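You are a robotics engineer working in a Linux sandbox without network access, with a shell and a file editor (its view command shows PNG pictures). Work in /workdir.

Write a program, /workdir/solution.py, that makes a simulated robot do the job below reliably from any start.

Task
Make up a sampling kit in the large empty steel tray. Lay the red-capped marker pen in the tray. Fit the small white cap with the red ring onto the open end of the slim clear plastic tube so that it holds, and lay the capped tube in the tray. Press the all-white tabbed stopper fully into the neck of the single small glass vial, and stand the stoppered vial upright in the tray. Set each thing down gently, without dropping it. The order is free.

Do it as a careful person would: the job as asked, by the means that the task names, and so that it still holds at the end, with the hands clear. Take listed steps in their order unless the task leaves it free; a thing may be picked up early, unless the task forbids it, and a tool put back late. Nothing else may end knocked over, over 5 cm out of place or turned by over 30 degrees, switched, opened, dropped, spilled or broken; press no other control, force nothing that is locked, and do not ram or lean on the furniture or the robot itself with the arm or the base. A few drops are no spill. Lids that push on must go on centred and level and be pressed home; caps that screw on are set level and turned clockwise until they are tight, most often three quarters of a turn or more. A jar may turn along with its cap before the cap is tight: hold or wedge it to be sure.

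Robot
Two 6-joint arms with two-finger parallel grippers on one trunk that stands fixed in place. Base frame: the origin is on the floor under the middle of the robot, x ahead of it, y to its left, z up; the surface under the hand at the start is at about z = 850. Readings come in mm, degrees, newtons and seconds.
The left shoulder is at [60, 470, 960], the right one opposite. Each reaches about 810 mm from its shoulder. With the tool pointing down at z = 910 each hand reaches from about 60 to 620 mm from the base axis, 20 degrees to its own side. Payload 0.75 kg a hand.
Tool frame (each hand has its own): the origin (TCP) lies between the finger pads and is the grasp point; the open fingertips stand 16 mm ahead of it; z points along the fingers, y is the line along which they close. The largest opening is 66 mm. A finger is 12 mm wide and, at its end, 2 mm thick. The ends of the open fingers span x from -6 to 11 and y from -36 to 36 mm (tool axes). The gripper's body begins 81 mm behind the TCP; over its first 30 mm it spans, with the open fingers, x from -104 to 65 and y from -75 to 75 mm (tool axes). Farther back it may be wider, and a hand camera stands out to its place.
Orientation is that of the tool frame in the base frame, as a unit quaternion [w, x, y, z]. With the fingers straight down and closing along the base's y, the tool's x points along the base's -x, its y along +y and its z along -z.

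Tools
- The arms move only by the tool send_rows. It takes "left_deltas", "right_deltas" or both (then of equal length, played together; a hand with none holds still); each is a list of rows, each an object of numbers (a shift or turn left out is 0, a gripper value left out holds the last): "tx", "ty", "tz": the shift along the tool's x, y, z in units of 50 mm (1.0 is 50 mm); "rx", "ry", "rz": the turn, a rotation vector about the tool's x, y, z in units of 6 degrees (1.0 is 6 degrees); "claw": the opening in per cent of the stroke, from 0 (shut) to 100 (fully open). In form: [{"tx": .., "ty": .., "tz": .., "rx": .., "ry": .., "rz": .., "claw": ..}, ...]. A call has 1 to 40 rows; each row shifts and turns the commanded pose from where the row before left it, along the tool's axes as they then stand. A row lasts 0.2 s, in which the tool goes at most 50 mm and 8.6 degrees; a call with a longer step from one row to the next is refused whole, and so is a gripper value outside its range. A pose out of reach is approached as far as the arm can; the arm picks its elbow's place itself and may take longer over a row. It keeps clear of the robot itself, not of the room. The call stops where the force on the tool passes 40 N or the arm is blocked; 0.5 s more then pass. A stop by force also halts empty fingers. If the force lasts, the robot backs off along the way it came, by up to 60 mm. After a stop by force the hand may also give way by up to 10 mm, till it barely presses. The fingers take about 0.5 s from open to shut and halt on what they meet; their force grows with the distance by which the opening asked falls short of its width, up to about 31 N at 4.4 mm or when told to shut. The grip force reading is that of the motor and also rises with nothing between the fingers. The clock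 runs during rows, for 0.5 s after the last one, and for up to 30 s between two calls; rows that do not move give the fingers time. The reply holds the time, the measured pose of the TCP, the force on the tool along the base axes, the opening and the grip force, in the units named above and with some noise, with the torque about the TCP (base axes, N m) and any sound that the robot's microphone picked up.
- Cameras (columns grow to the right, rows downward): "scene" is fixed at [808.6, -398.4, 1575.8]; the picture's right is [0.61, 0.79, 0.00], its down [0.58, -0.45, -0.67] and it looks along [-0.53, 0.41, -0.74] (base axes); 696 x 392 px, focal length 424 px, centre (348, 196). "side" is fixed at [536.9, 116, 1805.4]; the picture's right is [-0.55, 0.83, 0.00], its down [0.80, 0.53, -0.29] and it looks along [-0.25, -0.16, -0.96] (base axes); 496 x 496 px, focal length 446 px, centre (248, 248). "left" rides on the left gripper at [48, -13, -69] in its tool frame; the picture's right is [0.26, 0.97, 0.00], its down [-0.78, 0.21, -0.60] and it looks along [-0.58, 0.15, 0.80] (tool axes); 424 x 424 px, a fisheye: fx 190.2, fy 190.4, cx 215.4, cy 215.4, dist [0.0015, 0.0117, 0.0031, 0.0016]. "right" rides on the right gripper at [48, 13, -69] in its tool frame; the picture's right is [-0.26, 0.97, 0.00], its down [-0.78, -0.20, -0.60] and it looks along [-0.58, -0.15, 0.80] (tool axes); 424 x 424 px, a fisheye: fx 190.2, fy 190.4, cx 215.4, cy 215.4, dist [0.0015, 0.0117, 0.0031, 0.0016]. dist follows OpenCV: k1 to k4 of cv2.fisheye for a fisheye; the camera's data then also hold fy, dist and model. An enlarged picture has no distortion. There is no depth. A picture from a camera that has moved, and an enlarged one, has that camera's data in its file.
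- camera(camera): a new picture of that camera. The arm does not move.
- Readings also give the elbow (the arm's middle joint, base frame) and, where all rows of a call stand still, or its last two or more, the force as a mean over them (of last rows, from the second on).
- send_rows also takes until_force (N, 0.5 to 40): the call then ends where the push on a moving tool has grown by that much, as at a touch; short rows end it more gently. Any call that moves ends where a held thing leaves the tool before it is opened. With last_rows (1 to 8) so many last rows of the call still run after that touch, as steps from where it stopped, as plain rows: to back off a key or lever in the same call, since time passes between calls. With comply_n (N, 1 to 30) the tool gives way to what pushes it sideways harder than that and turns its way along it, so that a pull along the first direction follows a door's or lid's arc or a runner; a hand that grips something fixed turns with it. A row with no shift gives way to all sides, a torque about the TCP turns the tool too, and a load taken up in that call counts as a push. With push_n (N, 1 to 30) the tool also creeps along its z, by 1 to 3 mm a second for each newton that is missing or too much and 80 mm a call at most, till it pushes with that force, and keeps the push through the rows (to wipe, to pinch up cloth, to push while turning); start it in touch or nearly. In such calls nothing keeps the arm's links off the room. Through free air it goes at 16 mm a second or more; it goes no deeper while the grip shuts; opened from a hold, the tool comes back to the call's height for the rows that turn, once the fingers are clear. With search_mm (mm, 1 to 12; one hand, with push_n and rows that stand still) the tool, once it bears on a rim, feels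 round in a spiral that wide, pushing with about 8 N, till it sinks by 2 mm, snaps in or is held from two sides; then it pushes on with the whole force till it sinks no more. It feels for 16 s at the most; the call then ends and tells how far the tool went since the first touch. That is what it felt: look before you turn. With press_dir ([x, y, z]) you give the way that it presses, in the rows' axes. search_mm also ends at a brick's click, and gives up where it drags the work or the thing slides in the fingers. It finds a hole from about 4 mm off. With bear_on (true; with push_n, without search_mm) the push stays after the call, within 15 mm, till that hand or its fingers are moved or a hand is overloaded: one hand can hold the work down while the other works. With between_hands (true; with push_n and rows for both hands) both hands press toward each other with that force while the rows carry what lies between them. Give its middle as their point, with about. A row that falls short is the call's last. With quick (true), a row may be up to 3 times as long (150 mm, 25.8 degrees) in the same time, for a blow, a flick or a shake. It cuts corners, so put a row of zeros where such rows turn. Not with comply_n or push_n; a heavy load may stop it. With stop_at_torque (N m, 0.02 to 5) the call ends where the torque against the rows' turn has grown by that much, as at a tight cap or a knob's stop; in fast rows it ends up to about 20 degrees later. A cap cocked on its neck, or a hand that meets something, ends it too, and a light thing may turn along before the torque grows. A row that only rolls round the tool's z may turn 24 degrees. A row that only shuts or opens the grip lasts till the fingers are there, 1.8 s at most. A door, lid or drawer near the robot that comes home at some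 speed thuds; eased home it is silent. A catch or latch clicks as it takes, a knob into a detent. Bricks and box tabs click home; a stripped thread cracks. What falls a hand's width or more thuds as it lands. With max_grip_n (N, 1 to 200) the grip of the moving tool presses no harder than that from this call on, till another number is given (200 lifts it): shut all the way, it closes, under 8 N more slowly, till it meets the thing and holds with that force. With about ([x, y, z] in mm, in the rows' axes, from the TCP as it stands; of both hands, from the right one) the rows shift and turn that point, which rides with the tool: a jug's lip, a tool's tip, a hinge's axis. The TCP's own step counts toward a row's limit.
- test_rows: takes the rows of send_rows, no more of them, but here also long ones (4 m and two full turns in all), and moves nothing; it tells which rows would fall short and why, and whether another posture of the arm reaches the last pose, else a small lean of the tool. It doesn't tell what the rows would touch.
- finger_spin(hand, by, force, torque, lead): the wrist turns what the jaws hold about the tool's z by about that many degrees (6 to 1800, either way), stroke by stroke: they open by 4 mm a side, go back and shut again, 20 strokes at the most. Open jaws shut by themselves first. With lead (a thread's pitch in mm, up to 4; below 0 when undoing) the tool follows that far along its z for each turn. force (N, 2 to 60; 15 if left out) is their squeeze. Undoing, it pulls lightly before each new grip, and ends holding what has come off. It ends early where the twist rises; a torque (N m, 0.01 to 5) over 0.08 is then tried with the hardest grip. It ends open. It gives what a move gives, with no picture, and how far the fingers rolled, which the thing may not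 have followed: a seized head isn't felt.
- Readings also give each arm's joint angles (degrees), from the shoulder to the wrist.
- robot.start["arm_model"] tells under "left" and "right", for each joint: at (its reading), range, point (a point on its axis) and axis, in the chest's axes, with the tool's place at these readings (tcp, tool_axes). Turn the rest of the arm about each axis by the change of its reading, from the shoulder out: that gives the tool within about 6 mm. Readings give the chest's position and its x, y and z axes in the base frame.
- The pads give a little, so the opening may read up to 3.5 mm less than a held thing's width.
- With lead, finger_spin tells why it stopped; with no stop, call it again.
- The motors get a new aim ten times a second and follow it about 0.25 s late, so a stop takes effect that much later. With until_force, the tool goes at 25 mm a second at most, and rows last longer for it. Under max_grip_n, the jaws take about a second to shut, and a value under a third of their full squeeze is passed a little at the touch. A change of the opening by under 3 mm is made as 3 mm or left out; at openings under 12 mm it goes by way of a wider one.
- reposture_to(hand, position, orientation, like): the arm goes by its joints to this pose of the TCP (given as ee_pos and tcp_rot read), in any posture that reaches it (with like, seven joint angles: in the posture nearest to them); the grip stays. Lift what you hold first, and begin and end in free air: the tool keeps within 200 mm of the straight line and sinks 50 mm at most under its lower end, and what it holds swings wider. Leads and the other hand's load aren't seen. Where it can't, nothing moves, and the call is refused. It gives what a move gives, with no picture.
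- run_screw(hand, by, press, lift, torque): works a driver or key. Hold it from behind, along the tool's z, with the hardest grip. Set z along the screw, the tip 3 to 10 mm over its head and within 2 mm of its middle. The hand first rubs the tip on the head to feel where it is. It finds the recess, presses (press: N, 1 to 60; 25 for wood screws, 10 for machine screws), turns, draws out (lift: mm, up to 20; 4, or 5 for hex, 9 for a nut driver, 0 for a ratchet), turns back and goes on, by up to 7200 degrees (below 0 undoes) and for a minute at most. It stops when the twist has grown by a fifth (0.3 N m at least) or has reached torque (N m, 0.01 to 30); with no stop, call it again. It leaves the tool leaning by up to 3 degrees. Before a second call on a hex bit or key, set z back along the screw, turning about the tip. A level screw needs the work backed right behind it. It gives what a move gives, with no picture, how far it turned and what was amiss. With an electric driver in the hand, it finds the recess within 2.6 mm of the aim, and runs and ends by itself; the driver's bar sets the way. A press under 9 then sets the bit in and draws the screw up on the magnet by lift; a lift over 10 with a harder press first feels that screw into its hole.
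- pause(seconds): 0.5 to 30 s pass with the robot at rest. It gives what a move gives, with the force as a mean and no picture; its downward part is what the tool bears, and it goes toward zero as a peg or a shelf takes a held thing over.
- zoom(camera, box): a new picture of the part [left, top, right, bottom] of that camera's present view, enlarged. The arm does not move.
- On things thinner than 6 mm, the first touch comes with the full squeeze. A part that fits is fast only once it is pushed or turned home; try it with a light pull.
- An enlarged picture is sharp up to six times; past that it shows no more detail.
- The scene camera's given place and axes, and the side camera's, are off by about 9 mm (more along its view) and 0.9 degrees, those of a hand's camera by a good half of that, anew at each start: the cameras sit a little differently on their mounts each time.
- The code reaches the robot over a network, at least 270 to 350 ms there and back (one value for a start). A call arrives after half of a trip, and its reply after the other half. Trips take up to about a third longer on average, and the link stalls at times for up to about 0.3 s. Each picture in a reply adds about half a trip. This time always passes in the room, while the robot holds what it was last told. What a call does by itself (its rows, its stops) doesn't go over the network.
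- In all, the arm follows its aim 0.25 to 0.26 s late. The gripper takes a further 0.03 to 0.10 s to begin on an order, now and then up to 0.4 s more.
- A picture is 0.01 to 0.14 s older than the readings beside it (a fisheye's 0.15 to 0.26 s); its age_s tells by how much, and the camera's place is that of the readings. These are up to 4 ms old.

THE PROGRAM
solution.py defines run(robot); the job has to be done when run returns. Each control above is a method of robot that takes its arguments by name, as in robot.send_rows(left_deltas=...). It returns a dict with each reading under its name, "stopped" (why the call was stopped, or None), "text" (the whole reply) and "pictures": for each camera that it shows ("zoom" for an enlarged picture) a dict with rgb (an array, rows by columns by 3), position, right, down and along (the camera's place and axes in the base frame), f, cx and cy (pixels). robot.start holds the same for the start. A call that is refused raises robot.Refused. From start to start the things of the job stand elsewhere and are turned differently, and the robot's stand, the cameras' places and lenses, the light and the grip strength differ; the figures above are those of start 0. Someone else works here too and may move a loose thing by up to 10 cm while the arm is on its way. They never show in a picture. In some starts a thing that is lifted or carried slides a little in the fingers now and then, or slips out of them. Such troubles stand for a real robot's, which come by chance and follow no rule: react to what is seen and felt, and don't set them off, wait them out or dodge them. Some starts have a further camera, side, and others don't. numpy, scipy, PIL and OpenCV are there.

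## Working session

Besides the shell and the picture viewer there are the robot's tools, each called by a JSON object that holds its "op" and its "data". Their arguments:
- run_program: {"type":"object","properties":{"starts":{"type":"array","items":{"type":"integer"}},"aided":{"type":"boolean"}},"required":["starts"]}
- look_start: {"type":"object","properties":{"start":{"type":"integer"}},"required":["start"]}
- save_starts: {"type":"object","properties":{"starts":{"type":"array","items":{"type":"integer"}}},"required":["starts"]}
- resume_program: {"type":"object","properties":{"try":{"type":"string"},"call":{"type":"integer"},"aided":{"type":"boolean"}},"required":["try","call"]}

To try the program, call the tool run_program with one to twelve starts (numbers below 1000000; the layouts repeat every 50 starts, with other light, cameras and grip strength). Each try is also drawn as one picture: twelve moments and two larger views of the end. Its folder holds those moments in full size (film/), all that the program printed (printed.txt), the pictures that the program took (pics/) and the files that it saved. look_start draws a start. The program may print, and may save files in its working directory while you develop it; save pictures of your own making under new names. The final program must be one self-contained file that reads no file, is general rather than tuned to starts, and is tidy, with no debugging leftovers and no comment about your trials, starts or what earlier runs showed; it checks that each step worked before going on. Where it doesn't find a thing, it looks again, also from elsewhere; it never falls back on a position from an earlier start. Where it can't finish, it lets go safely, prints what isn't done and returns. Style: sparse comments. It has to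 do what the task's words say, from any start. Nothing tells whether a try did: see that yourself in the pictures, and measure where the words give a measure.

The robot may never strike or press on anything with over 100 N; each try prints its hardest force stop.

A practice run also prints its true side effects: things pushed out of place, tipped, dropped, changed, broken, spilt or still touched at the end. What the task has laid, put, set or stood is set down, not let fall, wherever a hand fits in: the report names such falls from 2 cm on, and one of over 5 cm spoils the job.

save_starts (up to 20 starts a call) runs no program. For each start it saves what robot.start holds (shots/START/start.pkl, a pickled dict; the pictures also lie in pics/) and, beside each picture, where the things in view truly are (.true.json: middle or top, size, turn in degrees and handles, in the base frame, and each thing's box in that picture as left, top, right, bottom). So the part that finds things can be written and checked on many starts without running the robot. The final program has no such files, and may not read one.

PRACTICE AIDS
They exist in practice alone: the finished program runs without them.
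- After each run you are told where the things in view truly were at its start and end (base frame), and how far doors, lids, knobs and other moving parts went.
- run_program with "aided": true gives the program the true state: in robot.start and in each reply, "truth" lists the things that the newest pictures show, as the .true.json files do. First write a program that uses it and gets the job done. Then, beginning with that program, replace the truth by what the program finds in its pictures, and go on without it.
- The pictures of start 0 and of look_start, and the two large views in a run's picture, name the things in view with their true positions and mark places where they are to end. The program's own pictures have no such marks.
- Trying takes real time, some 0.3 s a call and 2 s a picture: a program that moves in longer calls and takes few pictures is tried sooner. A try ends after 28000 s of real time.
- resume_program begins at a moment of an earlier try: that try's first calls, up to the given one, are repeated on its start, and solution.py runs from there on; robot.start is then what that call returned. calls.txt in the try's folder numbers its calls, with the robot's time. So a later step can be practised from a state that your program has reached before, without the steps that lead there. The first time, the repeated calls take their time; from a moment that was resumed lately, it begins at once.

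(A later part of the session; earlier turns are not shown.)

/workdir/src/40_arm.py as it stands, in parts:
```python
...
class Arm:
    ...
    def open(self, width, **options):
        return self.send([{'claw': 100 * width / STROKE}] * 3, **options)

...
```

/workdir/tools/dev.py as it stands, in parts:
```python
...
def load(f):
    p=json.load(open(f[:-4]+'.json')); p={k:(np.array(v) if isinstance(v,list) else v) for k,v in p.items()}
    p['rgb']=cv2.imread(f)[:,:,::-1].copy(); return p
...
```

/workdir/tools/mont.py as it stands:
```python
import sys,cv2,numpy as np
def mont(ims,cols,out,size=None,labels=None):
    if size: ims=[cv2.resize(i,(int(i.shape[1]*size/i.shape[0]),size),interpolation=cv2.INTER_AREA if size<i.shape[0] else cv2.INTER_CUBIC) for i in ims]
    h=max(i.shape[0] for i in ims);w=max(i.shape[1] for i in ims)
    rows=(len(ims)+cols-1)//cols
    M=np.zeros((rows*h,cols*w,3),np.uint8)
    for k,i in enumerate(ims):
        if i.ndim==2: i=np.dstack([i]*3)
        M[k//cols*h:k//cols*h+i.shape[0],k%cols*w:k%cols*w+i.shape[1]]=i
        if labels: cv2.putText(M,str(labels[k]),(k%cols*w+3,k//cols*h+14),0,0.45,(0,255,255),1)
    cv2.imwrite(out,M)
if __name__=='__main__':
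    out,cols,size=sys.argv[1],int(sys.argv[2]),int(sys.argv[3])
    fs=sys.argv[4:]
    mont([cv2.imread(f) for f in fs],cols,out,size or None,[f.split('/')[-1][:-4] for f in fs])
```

```bash
cd /workdir; cat src/70_handling.py; cat tools/harness.py; cat tools/dev.py
```

```text
# Finding, taking and setting down.

GAP = 13  # By so much the fingers open wider than a thing.
FRONT = 290  # Nothing is set down nearer to the robot, for the bench's edge.


class Bench:
    def __init__(self, robot):
        self.robot, self.things, self.calibrated, self.last_overview = robot, things_of_the_job(), False, None
        self.tray, self.marker, self.cap, self.vial, self.stopper, self.tube = self.things
        self.arms = self.left, self.right = [Arm(robot, side, self.things) for side in ('left', 'right')]

    def overview(self, camera):
        for arm in self.arms:
            arm.park()
        self.last_overview = View(mosaic(self.robot, camera, REGION))
        return self.last_overview

    def calibrate(self):
        for arm in self.arms:
            if not learn_fingers(arm):
                arm.travel(shifted(arm.hand, [0, 60 * np.sign(arm.chain.shoulder[1]), 0]))
                if not learn_fingers(arm):
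                    raise Trouble(f'the {arm.side} camera does not show the fingers')
        calibration = Calibration(self.arms, self.tray.candidates(self.overview('scene'), self.tray.rests, ())[0])
        if not calibration.run():
            raise Trouble('the looks at the tray do not agree')
        self.tray.place, self.calibrated = calibration.tray_at(calibration.errors), True

    def lost(self):
        parts = [self.cap] * self.tube.joined + [self.stopper] * self.vial.joined
        return [thing for thing in self.things if thing.place is None and thing not in parts]

    def survey(self):
        """Has a close look at every thing, and searches for those that are not where they were."""
        self.last_overview = None
        for thing in self.things:
            if thing.place is not None and not self.inspect(thing, SEEN):
                thing.place = None
        while lost := self.lost():
            self.search(lost[0])

    def wide_views(self):
        if self.last_overview:
            yield self.last_overview
        for camera in ('scene', 'side'):
            if camera in self.robot.start['pictures']:
                yield self.overview(camera)
        for x, y in grid([280, 430], [-230, -70, 70, 230]):
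            arm = self.arms[int(y < 0)]
            hands = pose([x, y, BENCH + 130]) @ SPINS[:, None] @ grips([0], (15, 30), 0)
            costs = arm.effort(hands, STROKE)
            self.clear_for(arm)
            arm.travel(hands.reshape(-1, 4, 4)[costs.argmin()])
            yield arm.view()

    def search(self, thing):
        thing.set_down = thing.pressed = False
        for view in self.wide_views():
            taken = [ball for other in self.things if other.place is not None
                     for ball in placed(other.locate(view, 12, 36)[1], other.shape.balls)]
            for places in zip(*(thing.candidates(view, [rest], taken) for rest in thing.rests)):
                for thing.place in places:
                    if self.inspect(thing, FOUND):
                        return
                    thing.place = None
        raise Trouble(f'the {thing.name} is not to be seen')

    def look(self, arm, thing, doubt):
        """The view in which the thing was found again, if it was."""
        if thing is self.tray:
            score, place = thing.locate(view := arm.view(), doubt, 96)
        else:
            score, place = thing.locate(view := arm.view(thing.middle, thing.shape.radius + doubt), doubt)
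        if score > (0.3 if thing.shape is MOUTH else SEEN):
            thing.settle(place)
            return view

    def confirm(self, arm, thing, doubt):
        before, view = thing.middle, self.look(arm, thing, doubt)
        if not view or np.linalg.norm(thing.middle - before) > doubt + 15:
            raise Trouble(f'the {thing.name} is not where it was')
        return view

    def clear_for(self, arm):
        for other in self.arms:
            if other is not arm:
                other.park()

    def inspect(self, thing, needed):
        """Whether a close look finds the thing near its place."""
        radius, central = thing.shape.radius, abs(thing.grips[:, 2, 3] - thing.shape.middle[2]) < 15
        hands = (thing.place @ SPINS[:, None] @ thing.grips[central] @ along(-50 - radius / 2)).reshape(-1, 4, 4)
        costs = np.array([arm.effort(hands, STROKE, thing) + self.blocked(thing, (hands @ arm.mount)[:, :3, 3]) / 4
                          for arm in self.arms])
        if not np.isfinite(costs.min()):
            return False
        side, best = np.unravel_index(costs.argmin(), costs.shape)
        arm = self.arms[side]
        self.clear_for(arm)
        arm.travel(hands[best])
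        arm.open(STROKE)
        if thing is self.tray:
            return bool(self.look(arm, thing, 12))
        thing.settle(thing.locate(arm.view(thing.middle, radius + 48), 12, 48, arm.obstacles(thing))[1])
        view = arm.view(thing.middle, radius + 6)
        if not thing.recognise(view, needed) or self.room(thing, thing.balls) < -6:
            return False
        if thing is self.stopper:
            thing.place = find_tab(view, thing.place)
        return True

    def room(self, thing, balls):
        """How far each set of balls is from all but this thing."""
        gaps = [other.shape.distance(apply(inverse(other.place), balls[..., :3])) - balls[..., 3]
                for other in self.things if other is not thing and other.place is not None]
        return np.min(gaps, (0, -1)) if gaps else np.inf

    def blocked(self, thing, eyes):
        """How deep other things reach into the line of sight from each eye."""
        rays = np.pad(unit(eyes[:, None] - thing.balls[:, :3]), ((0, 0), (0, 0), (0, 1)))
        return np.max([-self.room(thing, thing.balls + step * rays) for step in range(10, 70, 10)], 0).clip(0)

    def places(self, thing, rest, frame, low, high, wish=16, count=20000):
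        """Free resting places at random in a box of a frame, with their cost for lack of the wished room."""
        spots = RANDOM.uniform(low, high, (count, 2))
        places = frame @ pose(np.pad(spots, ((0, 0), (0, 1))), yawed(RANDOM.uniform(0, 360, count))) @ rest
        room = self.room(thing, placed(places, thing.shape.balls))
        return places[room > 5], 7 * (1 - room[room > 5] / wish).clip(0) ** 2

    def over_tray(self, thing, places, margin):
        centres = apply(inverse(self.tray.place), placed(places, thing.shape.balls)[..., :3])
        return np.all(abs(centres[..., :2]) < np.add([98, 58], margin), (-1, -2))

    def tray_places(self, thing):
        frame = pose([*self.tray.place[:2, 3], 1], yawed(heading(self.tray.place[:3, 0])))
        places, costs = self.places(thing, thing.rests[0], frame, [-85, -45], [85, 45])
        askew = places[:, :3, 2] @ frame[:3, 1]
        return places[abs(askew) < 0.3][:220], (costs + (askew / 0.4) ** 2)[abs(askew) < 0.3][:220]

    def hindrance(self, thing, places, other):
        """For each place of the thing, how awkward it will be to lay the other in the tray beside it."""
        spots, costs = self.tray_places(other)
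        hands, balls = spots[:, None, None] @ SPINS[:, None] @ other.grips, placed(spots, other.shapes[-1].balls)
        costs += np.min([arm.effort(hands, other.width + GAP, other).min((1, 2)) for arm in self.arms], 0)
        gaps = np.array([thing.shape.distance(apply(back, balls[..., :3])) - balls[..., 3] for back in inverse(places)])
        return (costs + ((22 - gaps.min(2)).clip(0) / 5) ** 2).min(1).clip(0, 50)

    def bench_places(self, thing, rest, sides=(-140, 140), wish=16):
        places, costs = self.places(thing, rest, np.eye(4), [FRONT, sides[0]], [430, sides[1]], wish, 4000)
        good = ~self.over_tray(thing, places, 5) & (placed(places, thing.shape.balls)[..., 0].min(-1) > FRONT)
        return places[good][:80], costs[good][:80]

    def plan(self, thing, goals, arms, strain=None, toll=1):
        """The cost, the arm, its grip unless it holds the thing, its next stop, and whether this stop is a goal.

        Where no good grip leads to a goal, the thing is set down on the way and taken anew, for a toll.
        """
        holder = next((arm for arm in self.arms if arm.load is thing), None)
        holds = thing.grips if holder is None else np.concatenate([thing.grips, [inverse(holder.held)]])
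        off_middle = ((holds[:, 2, 3] - thing.shape.middle[2]) / 70) ** 2

        def efforts(arm, places, costs, spins=SPINS, strains=off_middle):
            hands = places[:, None, None] @ spins[:, None] @ holds
            return arm.effort(hands, thing.width + GAP, thing) + costs[:, None, None] + strains, hands

        def options(stops, direct):
            for arm, (costs, hands) in stops.items():
                if holder is None:
                    spins = thing.spins if thing.upright else SPINS
                    taking = efforts(arm, thing.grounded(thing.place)[None], np.zeros(1), spins)[0][0]
                    spin, k = np.unravel_index((taking + costs.min((0, 1))).argmin(), taking.shape)
                    cost, grip = taking[spin, k], spins[spin] @ holds[k]
                else:
                    cost, grip, k = 0 if arm is holder else np.inf, None, -1
                stop = np.unravel_index(costs[..., k].argmin(), costs.shape[:2])
                yield cost + costs[(*stop, k)], arm, grip, hands[(*stop, k)], direct

        ends = {arm: efforts(arm, *goals, strains=strain(holds) if strain else off_middle) for arm in arms}
        best = min(options(ends, True), key=lambda option: option[0])
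        for rest in thing.rests[:2]:
            if best[0] > (3 + toll if rest is thing.rests[0] else 1000):
                spots = self.bench_places(thing, rest)
                relays = {arm: efforts(arm, *spots) for arm in self.arms if arm.load in (None, thing)}
                onward = np.min([(relays[arm][0] + ends[arm][0].min((0, 1))).min((1, 2)) for arm in arms], 0) + toll
                relays = {arm: (costs + onward[:, None, None], hands) for arm, (costs, hands) in relays.items()}
                best = min(best, *options(relays, False), key=lambda option: option[0])
        return best

    def see_held(self, arm):
        """Finds how the load lies between the fingers, also where it has slid."""
        thing, shape = arm.load, arm.load.shape
        if arm.width < thing.width - 6:
            raise Trouble(f'the {thing.name} is not in the hand')
        picture = arm.view(apply(arm.hand @ arm.held, shape.middle), shape.radius + 8).data
        view = View(picture, arm.mount, lambda points: behind_fingers(points, arm.mount[:3, 3], thing.width))

        def match(held, reach, expected=None):
            guesses = [spun(shifted(held, [x, 0, z]), turn([0, pitch, 0]), np.array([0, 0, -4]))
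                       for x, z, pitch in grid(*(np.arange(-n, n + 1, step) for n, step in zip(reach, (4, 3, 3))))]
            found = sweep(view, shape, guesses, 6, 0.5 + shape.radius / 120, level=False)
            return best_fit(view, shape, [held, *(place for _, place in found[:12])], [2, 1, 2, 2, 2.5, 2],
                            expected=expected)

        near, far = match(arm.held, (4, 3, 12), arm.held), match(arm.held, (16, 9, 36))
        shown = len(outline(view, shape, far[1])[0]) / len(outline(view, shape, arm.held)[0])
        score, held = far if far[0] * min(shown + 0.2, 1) > max(near[0] + 0.1, FOUND) else near
        if score > max(support(view, shape, arm.held) + 0.02, 0.35):
            arm.held = held

    def take(self, arm, thing, grip):
        self.clear_for(arm)
        arm.open(thing.width + GAP)
        arm.travel(thing.place @ grip @ along(-45), 55)
        self.confirm(arm, thing, 10)
        arm.reach(thing.place @ grip @ along(-22), within=2.5)
        self.confirm(arm, thing, 5)
        arm.reach(thing.place @ grip, within=1.5, step=8)
        arm.open(0)
        held = inverse(arm.hand) @ thing.place
        arm.load, arm.held = thing, shifted(held, [0, -apply(held, grip[2, 3] * UP)[1], 0])
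        thing.place, thing.set_down = None, False
        arm.reach(shifted(arm.hand, 14 * UP), step=7)
        self.see_held(arm)

    def release(self, arm):
        arm.open(arm.load.width + GAP)
        arm.load = None
        arm.reach(arm.hand @ along(-45), step=10)

    def lower(self, arm, place):
        """Brings the load, which hangs over this place, down till it touches."""
        middle = arm.load.shape.middle
        self.see_held(arm)
        arm.reach(shifted(place @ inverse(arm.held), 7 * UP), within=2.5)
        if not 1 < arm.sink(apply(arm.held, middle), apply(place, middle) - 12 * UP, 5) < 18:
            raise Trouble(f'the {arm.load.name} did not touch down where it should')

    def put(self, arm, hand):
        thing, place = arm.load, hand @ arm.held
        self.clear_for(arm)
        arm.travel(shifted(hand, 30 * UP), 30)
        if self.over_tray(thing, place, 0):
            in_tray = inverse(self.tray.place) @ place
            self.confirm(arm, self.tray, 6)
            place[:2, 3] = (self.tray.place @ in_tray)[:2, 3]
        self.lower(arm, place)
        thing.settle(arm.hand @ arm.held)
        thing.set_down = True
        self.release(arm)
        self.confirm(arm, thing, 12)

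    def fetch(self, thing, goals, arms, strain=None, wait=False):
        """Gets the thing into a hand that can bring it to a goal, or with wait only to where one can take it."""
        for toll in (1, 1, 3, 3, 9, 9, 27, 27):
            cost, arm, grip, stop, direct = self.plan(thing, goals, arms, strain, toll)
            if not np.isfinite(cost):
                break
            if direct and (grip is None or wait):
                return arm, stop
            if grip is None:
                self.put(arm, stop)
            else:
                self.take(arm, thing, grip)
        raise Trouble(f'no way to move the {thing.name}')


# ---- dev harness ----
import pickle,time,traceback
FULL={'mouth':'plastic reservoir tube','marker':'marker pen','tube':'plastic reservoir tube','cap':'red-ringed cap','stopper':'white tabbed stopper','vial':'empty glass vial','tray':'steel instrument tray'}
class Log:
    def __init__(s,robot):
        s.r=robot; s.start=robot.start; s.Refused=robot.Refused; s.log=[]; s.tag=None; s.truth={}; s.t=0; s.extra=[]
        s.add('start',{},robot.start)
    def add(s,n,k,r):
        d={a:b for a,b in r.items() if a!='pictures'}
        d['pics']={c:{a:b for a,b in p.items() if a!='rgb'} for c,p in r.get('pictures',{}).items()}
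        s.t=r.get('t',s.t)
        for t in r.get('truth') or []:
            if 'centre' in t: s.truth[t['name']]=t
        s.log.append((n,k,d,s.tag))
        if r.get('stopped'): say('STOP',r['stopped'])
        for a in r:
            if a=='heard': say('SOUND',r[a])
    def __getattr__(s,n):
        if n.startswith('__'): raise AttributeError(n)
        def f(**k):
            r=getattr(s.r,n)(**k); s.add(n,k,r); return r
        return f
    def __reduce__(s): return (_getlog,())
    def save(s): pickle.dump(s.log,open('log.pkl','wb')); pickle.dump(s.extra,open('extra.pkl','wb'))
LOG=None
def _getlog(): return LOG
def say(*a):
    with open('diag.txt','a') as f: print('#%d t%.0f'%(len(LOG.log)-1,LOG.t) if LOG else '',*a,file=f)
def record(kind,**k): LOG.extra.append(dict(kind=kind,call=len(LOG.log)-1,**k))
def err(thing,place):
    t=LOG.truth.get(FULL[thing.name])
    if not t or place is None: return ''
    m={'mouth':-52,'marker':0,'tube':-52,'cap':14,'stopper':10,'vial':22.4,'tray':11}[thing.name]
    return '%s tilt %.1f/%d'%((apply(place,[0,0,m])-t['centre']).round(1),angle(place[:3,2],UP),t['tilt'])
def wrap(cls,name):
    def deco(f):
        old=getattr(cls,name); setattr(cls,name,lambda *a,**k:f(old,*a,**k))
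    return deco
_best=best_fit; FITS=[]
def best_fit(view,shape,*a,**k):
    r=_best(view,shape,*a,**k); FITS.append(r); del FITS[:-6]; return r
_view=Arm.view; CUR=[None]
def _v(s,*a,**k): CUR[0]=s; return _view(s,*a,**k)
Arm.view=_v
def note_look(tag,thing,prior,sc,p,a):
    arm=CUR[0]
    say('look',arm.side[0],thing.name,tag,'%.2f'%sc,'moved',(apply(p,thing.shape.middle)-apply(prior,thing.shape.middle)).round(1),'err',err(thing,p))
    record('look',name=thing.name,side=arm.side,hand=arm.hand,mount=arm.mount,width=arm.width,prior=prior,place=p,score=sc,args=a,truth=LOG.truth.get(FULL[thing.name]),shape=[n for n,v in globals().items() if v is thing.shape][0],held=arm.held if arm.load else None)
@wrap(Thing,'locate')
def _(old,s,view,doubt,*a):
    r=old(s,view,doubt,*a)
    if a[:1]!=(36,): note_look('(%d)'%(a and a[0] or doubt),s,s.place,*r,(doubt,*a[:1]))
    return r
@wrap(Thing,'recognise')
def _(old,s,view,needed):
    prior=s.place; j=s.joined; r=old(s,view,needed); F=FITS[-len(s.shapes):]
    note_look('(rec'+''.join(':%.2f'%f[0] for f in F).replace('0.','.')+')',s,prior,*F[s.joined],('rec',))
    if j!=s.joined: say('JOINED',s.name,s.joined)
    return r
@wrap(Bench,'search')
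def _(old,s,thing): say('search',thing.name); return old(s,thing)
@wrap(Bench,'see_held')
def _(old,s,arm,*a,**k):
    prior=arm.held; thing=arm.load; r=old(s,arm,*a,**k); near,far=FITS[-2:]; sc,p=far if arm.held is far[1] else near
    say('held',arm.side[0],thing.name,'w%.1f'%arm.width,'far%.2f'%far[0],'%.2f'%sc,'moved',(apply(p,thing.shape.middle)-apply(prior,thing.shape.middle)).round(1),turn_of(p[:3,:3]@prior[:3,:3].T).round(1),'err',err(thing,arm.hand@p),'FAR'*(p is far[1]),'kept'*(arm.held is prior))
    record('held',name=thing.name,side=arm.side,hand=arm.hand,mount=arm.mount,width=arm.width,prior=prior,place=p,score=sc,truth=LOG.truth.get(FULL[thing.name]),shape=[n for n,v in globals().items() if v is thing.shape][0]); return r
_fingers=learn_fingers
def learn_fingers(arm):
    r=_fingers(arm); say('fingers',arm.side,'%.2f'%FITS[-1][0],FITS[-1][1][:3,3]); return r
@wrap(Calibration,'run')
def _(old,s):
    r=old(s); say('cal',r,len(s.seen),np.linalg.norm(s.misses(s.errors),axis=1).round(1),s.errors[24:]); return r
@wrap(Arm,'reach')
def _(old,s,goal,*a,**k):
    n=len(LOG.log); old(s,goal,*a,**k); record('reach',side=s.side,n=len(LOG.log)-n,off=s.hand[:3,3]-goal[:3,3],q=s.joints,k=k)
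@wrap(Bench,'plan')
def _(old,s,thing,*a,**k):
    r=old(s,thing,*a,**k); d=lambda h: h is not None and '%s tilt %.0f'%(h[:3,3].round(),angle(h[:3,2],-UP))
    say('plan',thing.name,'%.1f'%r[0],r[1].side,r[2] is not None and d(thing.place@r[2]),'->',d(r[3]),r[4]); return r
@wrap(Arm,'sink')
def _(old,s,point,goal,force):
    n=len(LOG.extra); r=old(s,point,goal,force); E=[e for e in LOG.extra[n:] if e['kind']=='sink']
    say('sink',s.side[0],force,'left %.1f'%r,'n',len(E),'miss',E[-1]['miss'][:2],'max %.1f'%max(np.linalg.norm(e['miss'][:2]) for e in E[len(E)//2:]),'push %.1f'%E[-1]['push'],E[-1]['force'].round(1)); return r
@wrap(Job,'meeting')
def _(old,s,holder,fitter):
    r=old(s,holder,fitter); say('meeting',holder.side,r[0][:3,3],'tilt %.0f'%angle(r[1][:3,2],-UP),'cam up' if r[1][2,0]>0 else 'cam down',holder.joints_for(r[1]).round(),fitter.joints_for(r[2]).round()); return r
@wrap(Job,'left_to_do')
def _(old,s):
    r=old(s); k=6-len(r)
    if getattr(s,'_k',None)!=k: s._k=k; say('STEP',list(r)[:1]); checkpoint(freeze(s),str(k))
    return r
def checkpoint(state,name):
    pickle.dump(state,open(f'state_{name}.pkl','wb')); say('CHECKPOINT',name)
def freeze(b):
    return dict(things={t.name:t.place for t in b.things},joined={t.name:t.joined for t in b.things},down={t.name:t.set_down for t in b.things},pressed={t.name:t.pressed for t in b.things},start={k:v for k,v in b.robot.start.items()},truth=LOG.truth,
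        arms=[dict(errors=a.errors,mount=a.mount,held=a.held,load=a.load and a.load.name,joints=a.joints,width=a.width,beside=a.beside) for a in b.arms])
def thaw(cls,robot,file):
    d=pickle.load(open(file,'rb')); robot.start=d['start']; b=cls(robot); b.calibrated=True; LOG.truth={**d['truth'],**LOG.truth}
    for t in b.things: t.place=d['things'].get(t.name); t.joined=d.get('joined',{}).get(t.name,False); t.set_down=d.get('down',{}).get(t.name,False); t.pressed=d.get('pressed',{}).get(t.name,False)
    for a,s in zip(b.arms,d['arms']): a.__dict__.update(s); a.load=s['load'] and getattr(b,s['load'])
    return b
np.set_printoptions(precision=2,suppress=True,linewidth=200)
_run=run
def run(robot):
    global LOG
    robot=LOG=Log(robot)
    try: _run(robot)
    except Exception: say(traceback.format_exc()); raise
    finally: robot.save(); say('end; cpu %.0f'%time.process_time())
import sys,glob,json,pickle,time; sys.path.insert(0,'/workdir/tools')
import os
for _f in sorted(glob.glob('/workdir/src/*.py')): exec(compile(open(_f).read(),_f,'exec'),globals())
from mont import mont
np.set_printoptions(precision=2,suppress=True,linewidth=200)
def load(f):
    p=json.load(open(f[:-4]+'.json')); p={k:(np.array(v) if isinstance(v,list) else v) for k,v in p.items()}
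    p['rgb']=cv2.imread(f)[:,:,::-1].copy(); return p
def stretch(im):
    lo,hi=np.percentile(im,[0.5,99.8]); return np.clip((im.astype(float)-lo)/(hi-lo)*255,0,255).astype(np.uint8)
def draw(view,items,s=2,crop=None,hidden=None):
    im=cv2.resize(stretch(view.data['rgb'][:,:,::-1]),None,fx=s,fy=s,interpolation=cv2.INTER_CUBIC); allp=[]
    for k,(shape,place) in enumerate(items):
        px=outline(view,shape,place)[1]; allp.append(px)
        for p in px:
            if abs(p).max()<5000: cv2.circle(im,tuple(int(round(x*16)) for x in ((p+.5)*s-.5)),18,[(0,255,0),(0,255,255),(255,0,255),(255,255,0)][k%4],-1,cv2.LINE_AA,4)
    if crop is not None:
        p=np.vstack(allp)*s; c=(p.min(0)+p.max(0))/2; w=(p.max(0)-p.min(0)).max()/2*(1+crop)
        im=cv2.getRectSubPix(im,(int(2*w),int(2*w)),tuple(c))
    return im
def true_things(r):
    return {t['name']:t for t in r['truth'] if 'centre' in t}
LIE=turn([0,90,0])
def true_pose(t):
    n=t['name']; c=np.array(t['centre'],float)
    if 'marker' in n: return pose(c,yawed(t['yaw'])@LIE)
    if 'tube' in n: R=yawed(t['yaw']-90)@turn([0,89,0]); return pose(c+52*R[:,2],R)
    c[2]=t['foot_top_z'][0]; return pose(c,yawed(t['yaw']))
NAMES={'marker pen':MARKER,'plastic reservoir tube':TUBE,'red-ringed cap':CAP,'white tabbed stopper':STOPPER,'empty glass vial':VIAL,'steel instrument tray':TRAY}
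def quat_R(q): return Rotation.from_quat([q[1],q[2],q[3],q[0]]).as_matrix()
def run_pics(run):
    "(log index, file) for each picture"
    L=pickle.load(open(f'{run}/log.pkl','rb')); fs=sorted(f for f in glob.glob(f'{run}/pics/*.png') if not os.path.basename(f).startswith('000'))
    idx=[i for i,l in enumerate(L) if i and l[2]['pics']]
    fs=fs[len(fs)-len(idx):]
    return L,list(zip(idx,fs))
class Replay:
    "serves the scene tiles of a run"
    def __init__(s,run,first=0):
        L,P=run_pics(run); s.L=L
        s.tiles=[f for i,f in P if i>=first and L[i][0]=='zoom' and L[i][1]['camera']=='scene']
        s.start={'pictures':{'scene':load(f'{run}/pics/000_scene.png')}}; s.k=0
    def zoom(s,**k):
        s.k+=1; return {'pictures':{'zoom':load(s.tiles[s.k-1])}}
SHORT=dict(zip(NAMES,('marker','tube','cap','stopper','vial','tray')))
def extras(runs,kind,name=None):
    for run in runs:
        L,P=run_pics(run); P=dict(P)
        for e in pickle.load(open(run+'/extra.pkl','rb')):
            if e['kind']==kind and name in (None,e.get('name')):
                e['run']=run; e['file']=P.get(e['call']); yield e
def view_of(e,file=None):
    pic=load(file or e['file']); eye=e['mount'][:3,3]; back=inverse(e['hand']); w=e['width']
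    if e['kind']=='held': return View(pic,e['mount'],lambda p:behind_fingers(p,eye,w+2))
    return View(pic,e['hand']@e['mount'],lambda p:behind_fingers(apply(back,p),eye,w))
```

```bash
cd /workdir; ls runs/033_start16/pics | head -8; ls runs/033_start16/pics | tail -5; ls runs/033_start16/pics/*.png | wc -l; head -5 runs/033_start16/calls.txt | cut -c1-200; cat tools/t18.py; python3 - <<'E'
import pickle
L=pickle.load(open('/workdir/runs/033_start16/log.pkl','rb'))
print(len(L),sum(1 for i,l in enumerate(L) if i and l[2]['pics']))
E
sed -n '/CHECKPOINT 3/,$p' runs/033_start16/diag.txt | head -50 | cut -c1-220
```

```text
000_left.json
000_left.png
000_right.json
000_right.png
000_scene.json
000_scene.png
000_side.json
000_side.png
994_zoom.png
995_zoom.json
995_zoom.png
999_zoom.json
999_zoom.png
781
1 1.1 s send_rows
2 2.4 s send_rows
3 2.7 s zoom
4 3.6 s zoom
5 9.6 s send_rows
from dev import *
run='../runs/033_start16'
L,P=run_pics(run); P=dict(P)
X=[e for e in pickle.load(open(run+'/extra.pkl','rb')) if e['call'] in (335,338,339,365,367,398) and e['kind'] in('look','held')]
ims=[]
for e in X:
    e['file']=P[e['call']]; v=view_of(e); S=globals()[e['shape']]
    ims.append(cv2.resize(draw(v,[(S,e['place'])],s=1.6),(660,660)))
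cv2.imwrite('../v/a.png',np.vstack([np.hstack(ims[i:i+3]) for i in range(0,len(ims),3)]))
S=[s for s in pickle.load(open(run+'/extra.pkl','rb')) if s['kind']=='sink' and 339<s['call']<361]
print(np.array([[*s['miss'],s['push'],*s['force']] for s in S]).T.round(1))
for i in range(340,364):
    T={t['name']:t for t in L[i][2].get('truth') or []}
    if T: print(i,[(n[:8],t['centre'],t['tilt']) for n,t in T.items() if 'stopper' in n or 'glass' in n])
2263 777
#321 t804 CHECKPOINT 3
#321 t804 plan stopper 0.0 right [ 300. -225.  859.] tilt 0 -> [ 487. -229.  922.] tilt 0 True
#325 t814 look r stopper (10) 0.68 moved [ 0.2  0.  -0.9] err [-0.6  0.9 -1.6] tilt 0.0/0
#327 t817 look r stopper (5) 0.59 moved [-0.2  0.1  0.4] err [-0.7  1.  -1.2] tilt 0.0/0
#331 t824 held r stopper w17.8 far0.58 0.58 moved [-0.5 -0.5  0.5] [ 0.4 -1.4  0. ] err [-0.1  1.3 -1.9] tilt 1.3/0  
#331 t824 plan stopper 0.1 right False -> [ 487. -229.  923.] tilt 1 True
#335 t834 held r stopper w17.8 far0.64 0.64 moved [-0.4 -0.1  0.9] [0.3 1.3 0. ] err [-0.2  1.2 -3. ] tilt 1.4/2  
#336 t834 look r vial (10) 0.74 moved [-1.1  0.2 -0.1] err [-0.9  1.3 -2.3] tilt 0.6/0
#338 t839 held r stopper w17.8 far0.60 0.59 moved [-0.2  0.   0.1] [0.2 0.1 0. ] err [-0.3  1.9 -3.8] tilt 0.2/1  
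#339 t839 look r vial (4) 0.65 moved [-0.6 -0.4  2. ] err [-1.5  0.9 -0.3] tilt 0.2/0
#360 t880 sink r 6 left 2.8 n 21 miss [-0.28 -0.67] max 1.0 push 7.1 [ 8.1  5.3 18. ]
#362 t885 STEP ['press the stopper home']
#362 t885 CHECKPOINT 4
#365 t889 look r vial (8) 0.56 moved [ 2.7  0.3 -3.5] err [ 0.2  1.2 -3.8] tilt 0.5/0
#367 t898 look r vial (8) 0.44 moved [-0.9 -2.7  0.4] err [-0.7 -1.5 -3.4] tilt 0.2/0
#394 t957 STOP stopped in row 2 (right hand): the held thing left the tool; the commanded pose is now the measured one
#394 t957 sink r 12 left 11.8 n 23 miss [0.41 0.22] max 0.9 push 12.6 [ 5.1  3.3 21.6]
#398 t963 look r vial (8) 0.48 moved [-4.4  2.4 -0.2] err [-2.   1.9 -3.7] tilt 0.1/0
#401 t976 look r vial (8) 0.45 moved [ 1.7 -4.5 -2.3] err [-0.4 -2.6 -6. ] tilt 0.6/0
#424 t1026 sink r 12 left 14.4 n 18 miss [0.28 0.22] max 1.0 push 12.2 [ 0.7  0.2 20.9]
#425 t1029 STOP stopped in row 4 (right hand): the held thing left the tool; the commanded pose is now the measured one
#425 t1029 TROUBLE the right arm stopped: stopped in row 4 (right hand): the held thing left the tool; the commanded pose is now the measured one
#431 t1040 look r tray (96) 0.73 moved [ 0.9 -0.2  0.6] err [-1.7  0.6 -0.8] tilt 0.1/0
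#435 t1054 look l marker (48) 0.69 moved [ 0.8  0.2 -0.5] err [-0.1  0.5 -1.4] tilt 90.0/0
#436 t1054 look l marker (rec:.76) 0.76 moved [-1.1 -0.1  0.9] err [-1.2  0.4 -0.4] tilt 89.7/0
#441 t1070 look r vial (48) 0.59 moved [-0.5  4.3  7.3] err [1.1 1.7 1.3] tilt 0.3/0
#442 t1070 look r vial (rec:.65:.50) 0.65 moved [-0.9 -0.8 -4.4] err [ 0.2  0.9 -3.1] tilt 0.2/0
#442 t1070 JOINED vial False
#445 t1078 look r tube (48) 0.56 moved [-0.  -0.3  1.5] err [-2.7  1.3 -0.8] tilt 88.8/89
#446 t1078 look r tube (rec:.47:.50) 0.50 moved [ 0.2  0.2 -0.4] err [-2.5  1.5 -1.2] tilt 88.8/89
#446 t1078 search stopper
#460 t1114 look l stopper (48) 0.50 moved [-4.2  4.4  3.8] err [-303.   335.5  -36.2] tilt 0.0/44
#461 t1114 look l stopper (rec:.34) 0.34 moved [ 0.7  4.4 -3.5] err [-302.3  339.9  -39.6] tilt 0.0/44
#467 t1133 look r stopper (48) 0.37 moved [113.7 -34.4  -1.2] err [ 267.5 -159.3  -42. ] tilt 73.1/44
#468 t1133 look r stopper (rec:.30) 0.30 moved [-4.2  2.   1.3] err [ 263.3 -157.2  -40.8] tilt 73.0/44
#473 t1148 look r stopper (48) 0.33 moved [ 68.8 -58.8  -0.3] err [ 172.  -206.2  -40.3] tilt 0.1/44
#474 t1148 look r stopper (rec:.17) 0.17 moved [0.1 3.  0.2] err [ 172.1 -203.2  -40.1] tilt 0.0/44
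#480 t1167 look l stopper (48) 0.45 moved [ -1.  -19.8  -3.3] err [-299.1  314.6  -44.1] tilt 73.0/44
#481 t1167 look l stopper (rec:.34) 0.34 moved [-0.6 -0.1  1.1] err [-299.7  314.4  -43. ] tilt 73.0/44
#486 t1178 look l stopper (48) 0.43 moved [ -2.4 -20.8  -3.2] err [-298.9  490.9  -44. ] tilt 73.0/44
#487 t1178 look l stopper (rec:.33) 0.33 moved [-1.5 -5.7  2.5] err [-300.4  485.2  -41.5] tilt 73.0/44
#504 t1220 look r stopper (48) 0.36 moved [-12.5  -5.1  -3.5] err [  60.9 -141.4  -43.5] tilt 0.0/44
#505 t1220 look r stopper (rec:.26) 0.26 moved [-1.1  5.3  3.9] err [  59.8 -136.1  -39.6] tilt 0.0/44
#509 t1231 look r stopper (48) 0.43 moved [-15.   38.4  -0.4] err [-304.8  137.1  -41.2] tilt 73.0/44
#510 t1231 look r stopper (rec:.44) 0.44 moved [ 0.4 -1.4 -3. ] err [-304.4  135.8  -44.2] tilt 73.1/44
#514 t1243 look r stopper (48) 0.21 moved [-13.2  -8.6  -0.1] err [  94.2 -115.2  -40.1] tilt 0.0/44
#515 t1243 look r stopper (rec:.27) 0.27 moved [-19.4  -7.6  -3.8] err [  74.8 -122.8  -43.9] tilt 0.0/44
#519 t1255 look r stopper (48) 0.44 moved [-14.2  38.1  -1.3] err [-304.    76.5  -42.1] tilt 73.1/44
#520 t1255 look r stopper (rec:.41) 0.41 moved [-0.1 -0.1  0.6] err [-304.1   76.4  -41.5] tilt 73.0/44
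#526 t1276 look r stopper (48) 0.36 moved [-69.1  18.7  -0.1] err [  81.6 -123.9  -40.1] tilt 0.0/44
```

```bash
cd /workdir; python3 - <<'E'
s=open('tools/dev.py').read()
s=s.replace("""fs=sorted(f for f in glob.glob(f'{run}/pics/*.png') if not os.path.basename(f).startswith('000'))""","""fs=sorted((f for f in glob.glob(f'{run}/pics/*.png') if not os.path.basename(f).startswith('000')),key=lambda f:int(os.path.basename(f).split('_')[0]))""")
open('tools/dev.py','w').write(s)
E
cd tools; python3 t18.py
```

```text
[[ -1.4  -1.   -0.9  -0.1   0.3   0.2   0.1  -0.5  -0.3  -0.2   0.4   0.2   1.    0.8   0.4   0.   -0.4  -0.4  -0.4  -0.3]
 [  1.3   0.7   0.4   0.5   0.6   0.3   0.1  -0.5  -0.6  -0.5   0.3  -0.1   0.   -0.1  -0.2  -0.5  -0.9  -0.9  -0.8  -0.7]
 [-10.2 -10.3 -10.2 -10.3 -10.4 -10.5 -10.5  -9.8  -9.4  -7.2  -5.   -4.3  -3.2  -3.2  -3.3  -3.2  -3.2  -3.1  -3.   -2.8]
 [  0.    0.    0.    0.    0.    0.    0.    0.    0.6   0.    0.    1.3   0.    0.7   1.8   3.2   4.3   4.7   5.8   7.1]
 [ -4.7  -4.4  10.    0.5 -14.   -9.7  -6.8 -10.6   0.9   1.6  -0.7   3.   -6.1  -4.5  -4.3 -16.4 -10.1   1.2  -5.9   8.1]
 [ -2.7  -2.7   4.9   0.2  -8.4  -5.5  -4.   -6.3   0.3   1.4  -0.2   1.9  -3.2  -2.4  -2.5  -8.5  -5.6   1.3  -2.6   5.3]
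 [ -3.   -2.1   3.5   1.3  -3.6  -0.8   1.3  -0.2   4.6   5.8   4.2   6.2   4.8   6.8   7.7   4.6   7.4  14.1  10.9  18. ]]
340 [('white ta', [487.0, -231.0, 911.0], 1), ('empty gl', [487.0, -230.0, 872.0], 0)]
341 [('white ta', [487.0, -231.0, 911.0], 1), ('empty gl', [487.0, -230.0, 872.0], 0)]
342 [('white ta', [487.0, -231.0, 911.0], 1), ('empty gl', [487.0, -230.0, 872.0], 0)]
343 [('white ta', [486.0, -231.0, 911.0], 1), ('empty gl', [487.0, -230.0, 872.0], 0)]
344 [('white ta', [486.0, -231.0, 911.0], 1), ('empty gl', [487.0, -230.0, 872.0], 0)]
345 [('white ta', [486.0, -230.0, 912.0], 1), ('empty gl', [487.0, -230.0, 872.0], 0)]
346 [('white ta', [486.0, -230.0, 912.0], 1), ('empty gl', [487.0, -230.0, 872.0], 0)]
347 [('white ta', [486.0, -230.0, 911.0], 1), ('empty gl', [487.0, -230.0, 872.0], 0)]
348 [('white ta', [486.0, -230.0, 911.0], 1), ('empty gl', [487.0, -230.0, 872.0], 0)]
349 [('white ta', [486.0, -230.0, 908.0], 1), ('empty gl', [487.0, -230.0, 872.0], 0)]
350 [('white ta', [486.0, -230.0, 906.0], 1), ('empty gl', [487.0, -230.0, 872.0], 0)]
351 [('white ta', [486.0, -230.0, 905.0], 1), ('empty gl', [487.0, -230.0, 872.0], 0)]
352 [('white ta', [485.0, -230.0, 905.0], 2), ('empty gl', [487.0, -230.0, 872.0], 1)]
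353 [('white ta', [485.0, -230.0, 905.0], 2), ('empty gl', [487.0, -230.0, 872.0], 1)]
354 [('white ta', [486.0, -230.0, 905.0], 1), ('empty gl', [487.0, -230.0, 872.0], 0)]
355 [('white ta', [486.0, -229.0, 905.0], 1), ('empty gl', [488.0, -230.0, 872.0], 1)]
356 [('white ta', [486.0, -229.0, 904.0], 2), ('empty gl', [488.0, -230.0, 872.0], 1)]
357 [('white ta', [486.0, -229.0, 904.0], 2), ('empty gl', [488.0, -229.0, 872.0], 1)]
358 [('white ta', [486.0, -229.0, 904.0], 2), ('empty gl', [488.0, -230.0, 872.0], 1)]
359 [('white ta', [486.0, -229.0, 904.0], 2), ('empty gl', [488.0, -230.0, 872.0], 2)]
360 [('white ta', [486.0, -230.0, 905.0], 3), ('empty gl', [488.0, -230.0, 872.0], 0)]
361 [('white ta', [492.0, -228.0, 901.0], 43), ('empty gl', [488.0, -230.0, 872.0], 0)]
362 [('white ta', [492.0, -228.0, 901.0], 43), ('empty gl', [488.0, -230.0, 872.0], 0)]
363 [('white ta', [492.0, -228.0, 901.0], 43), ('empty gl', [488.0, -230.0, 872.0], 0)]
```

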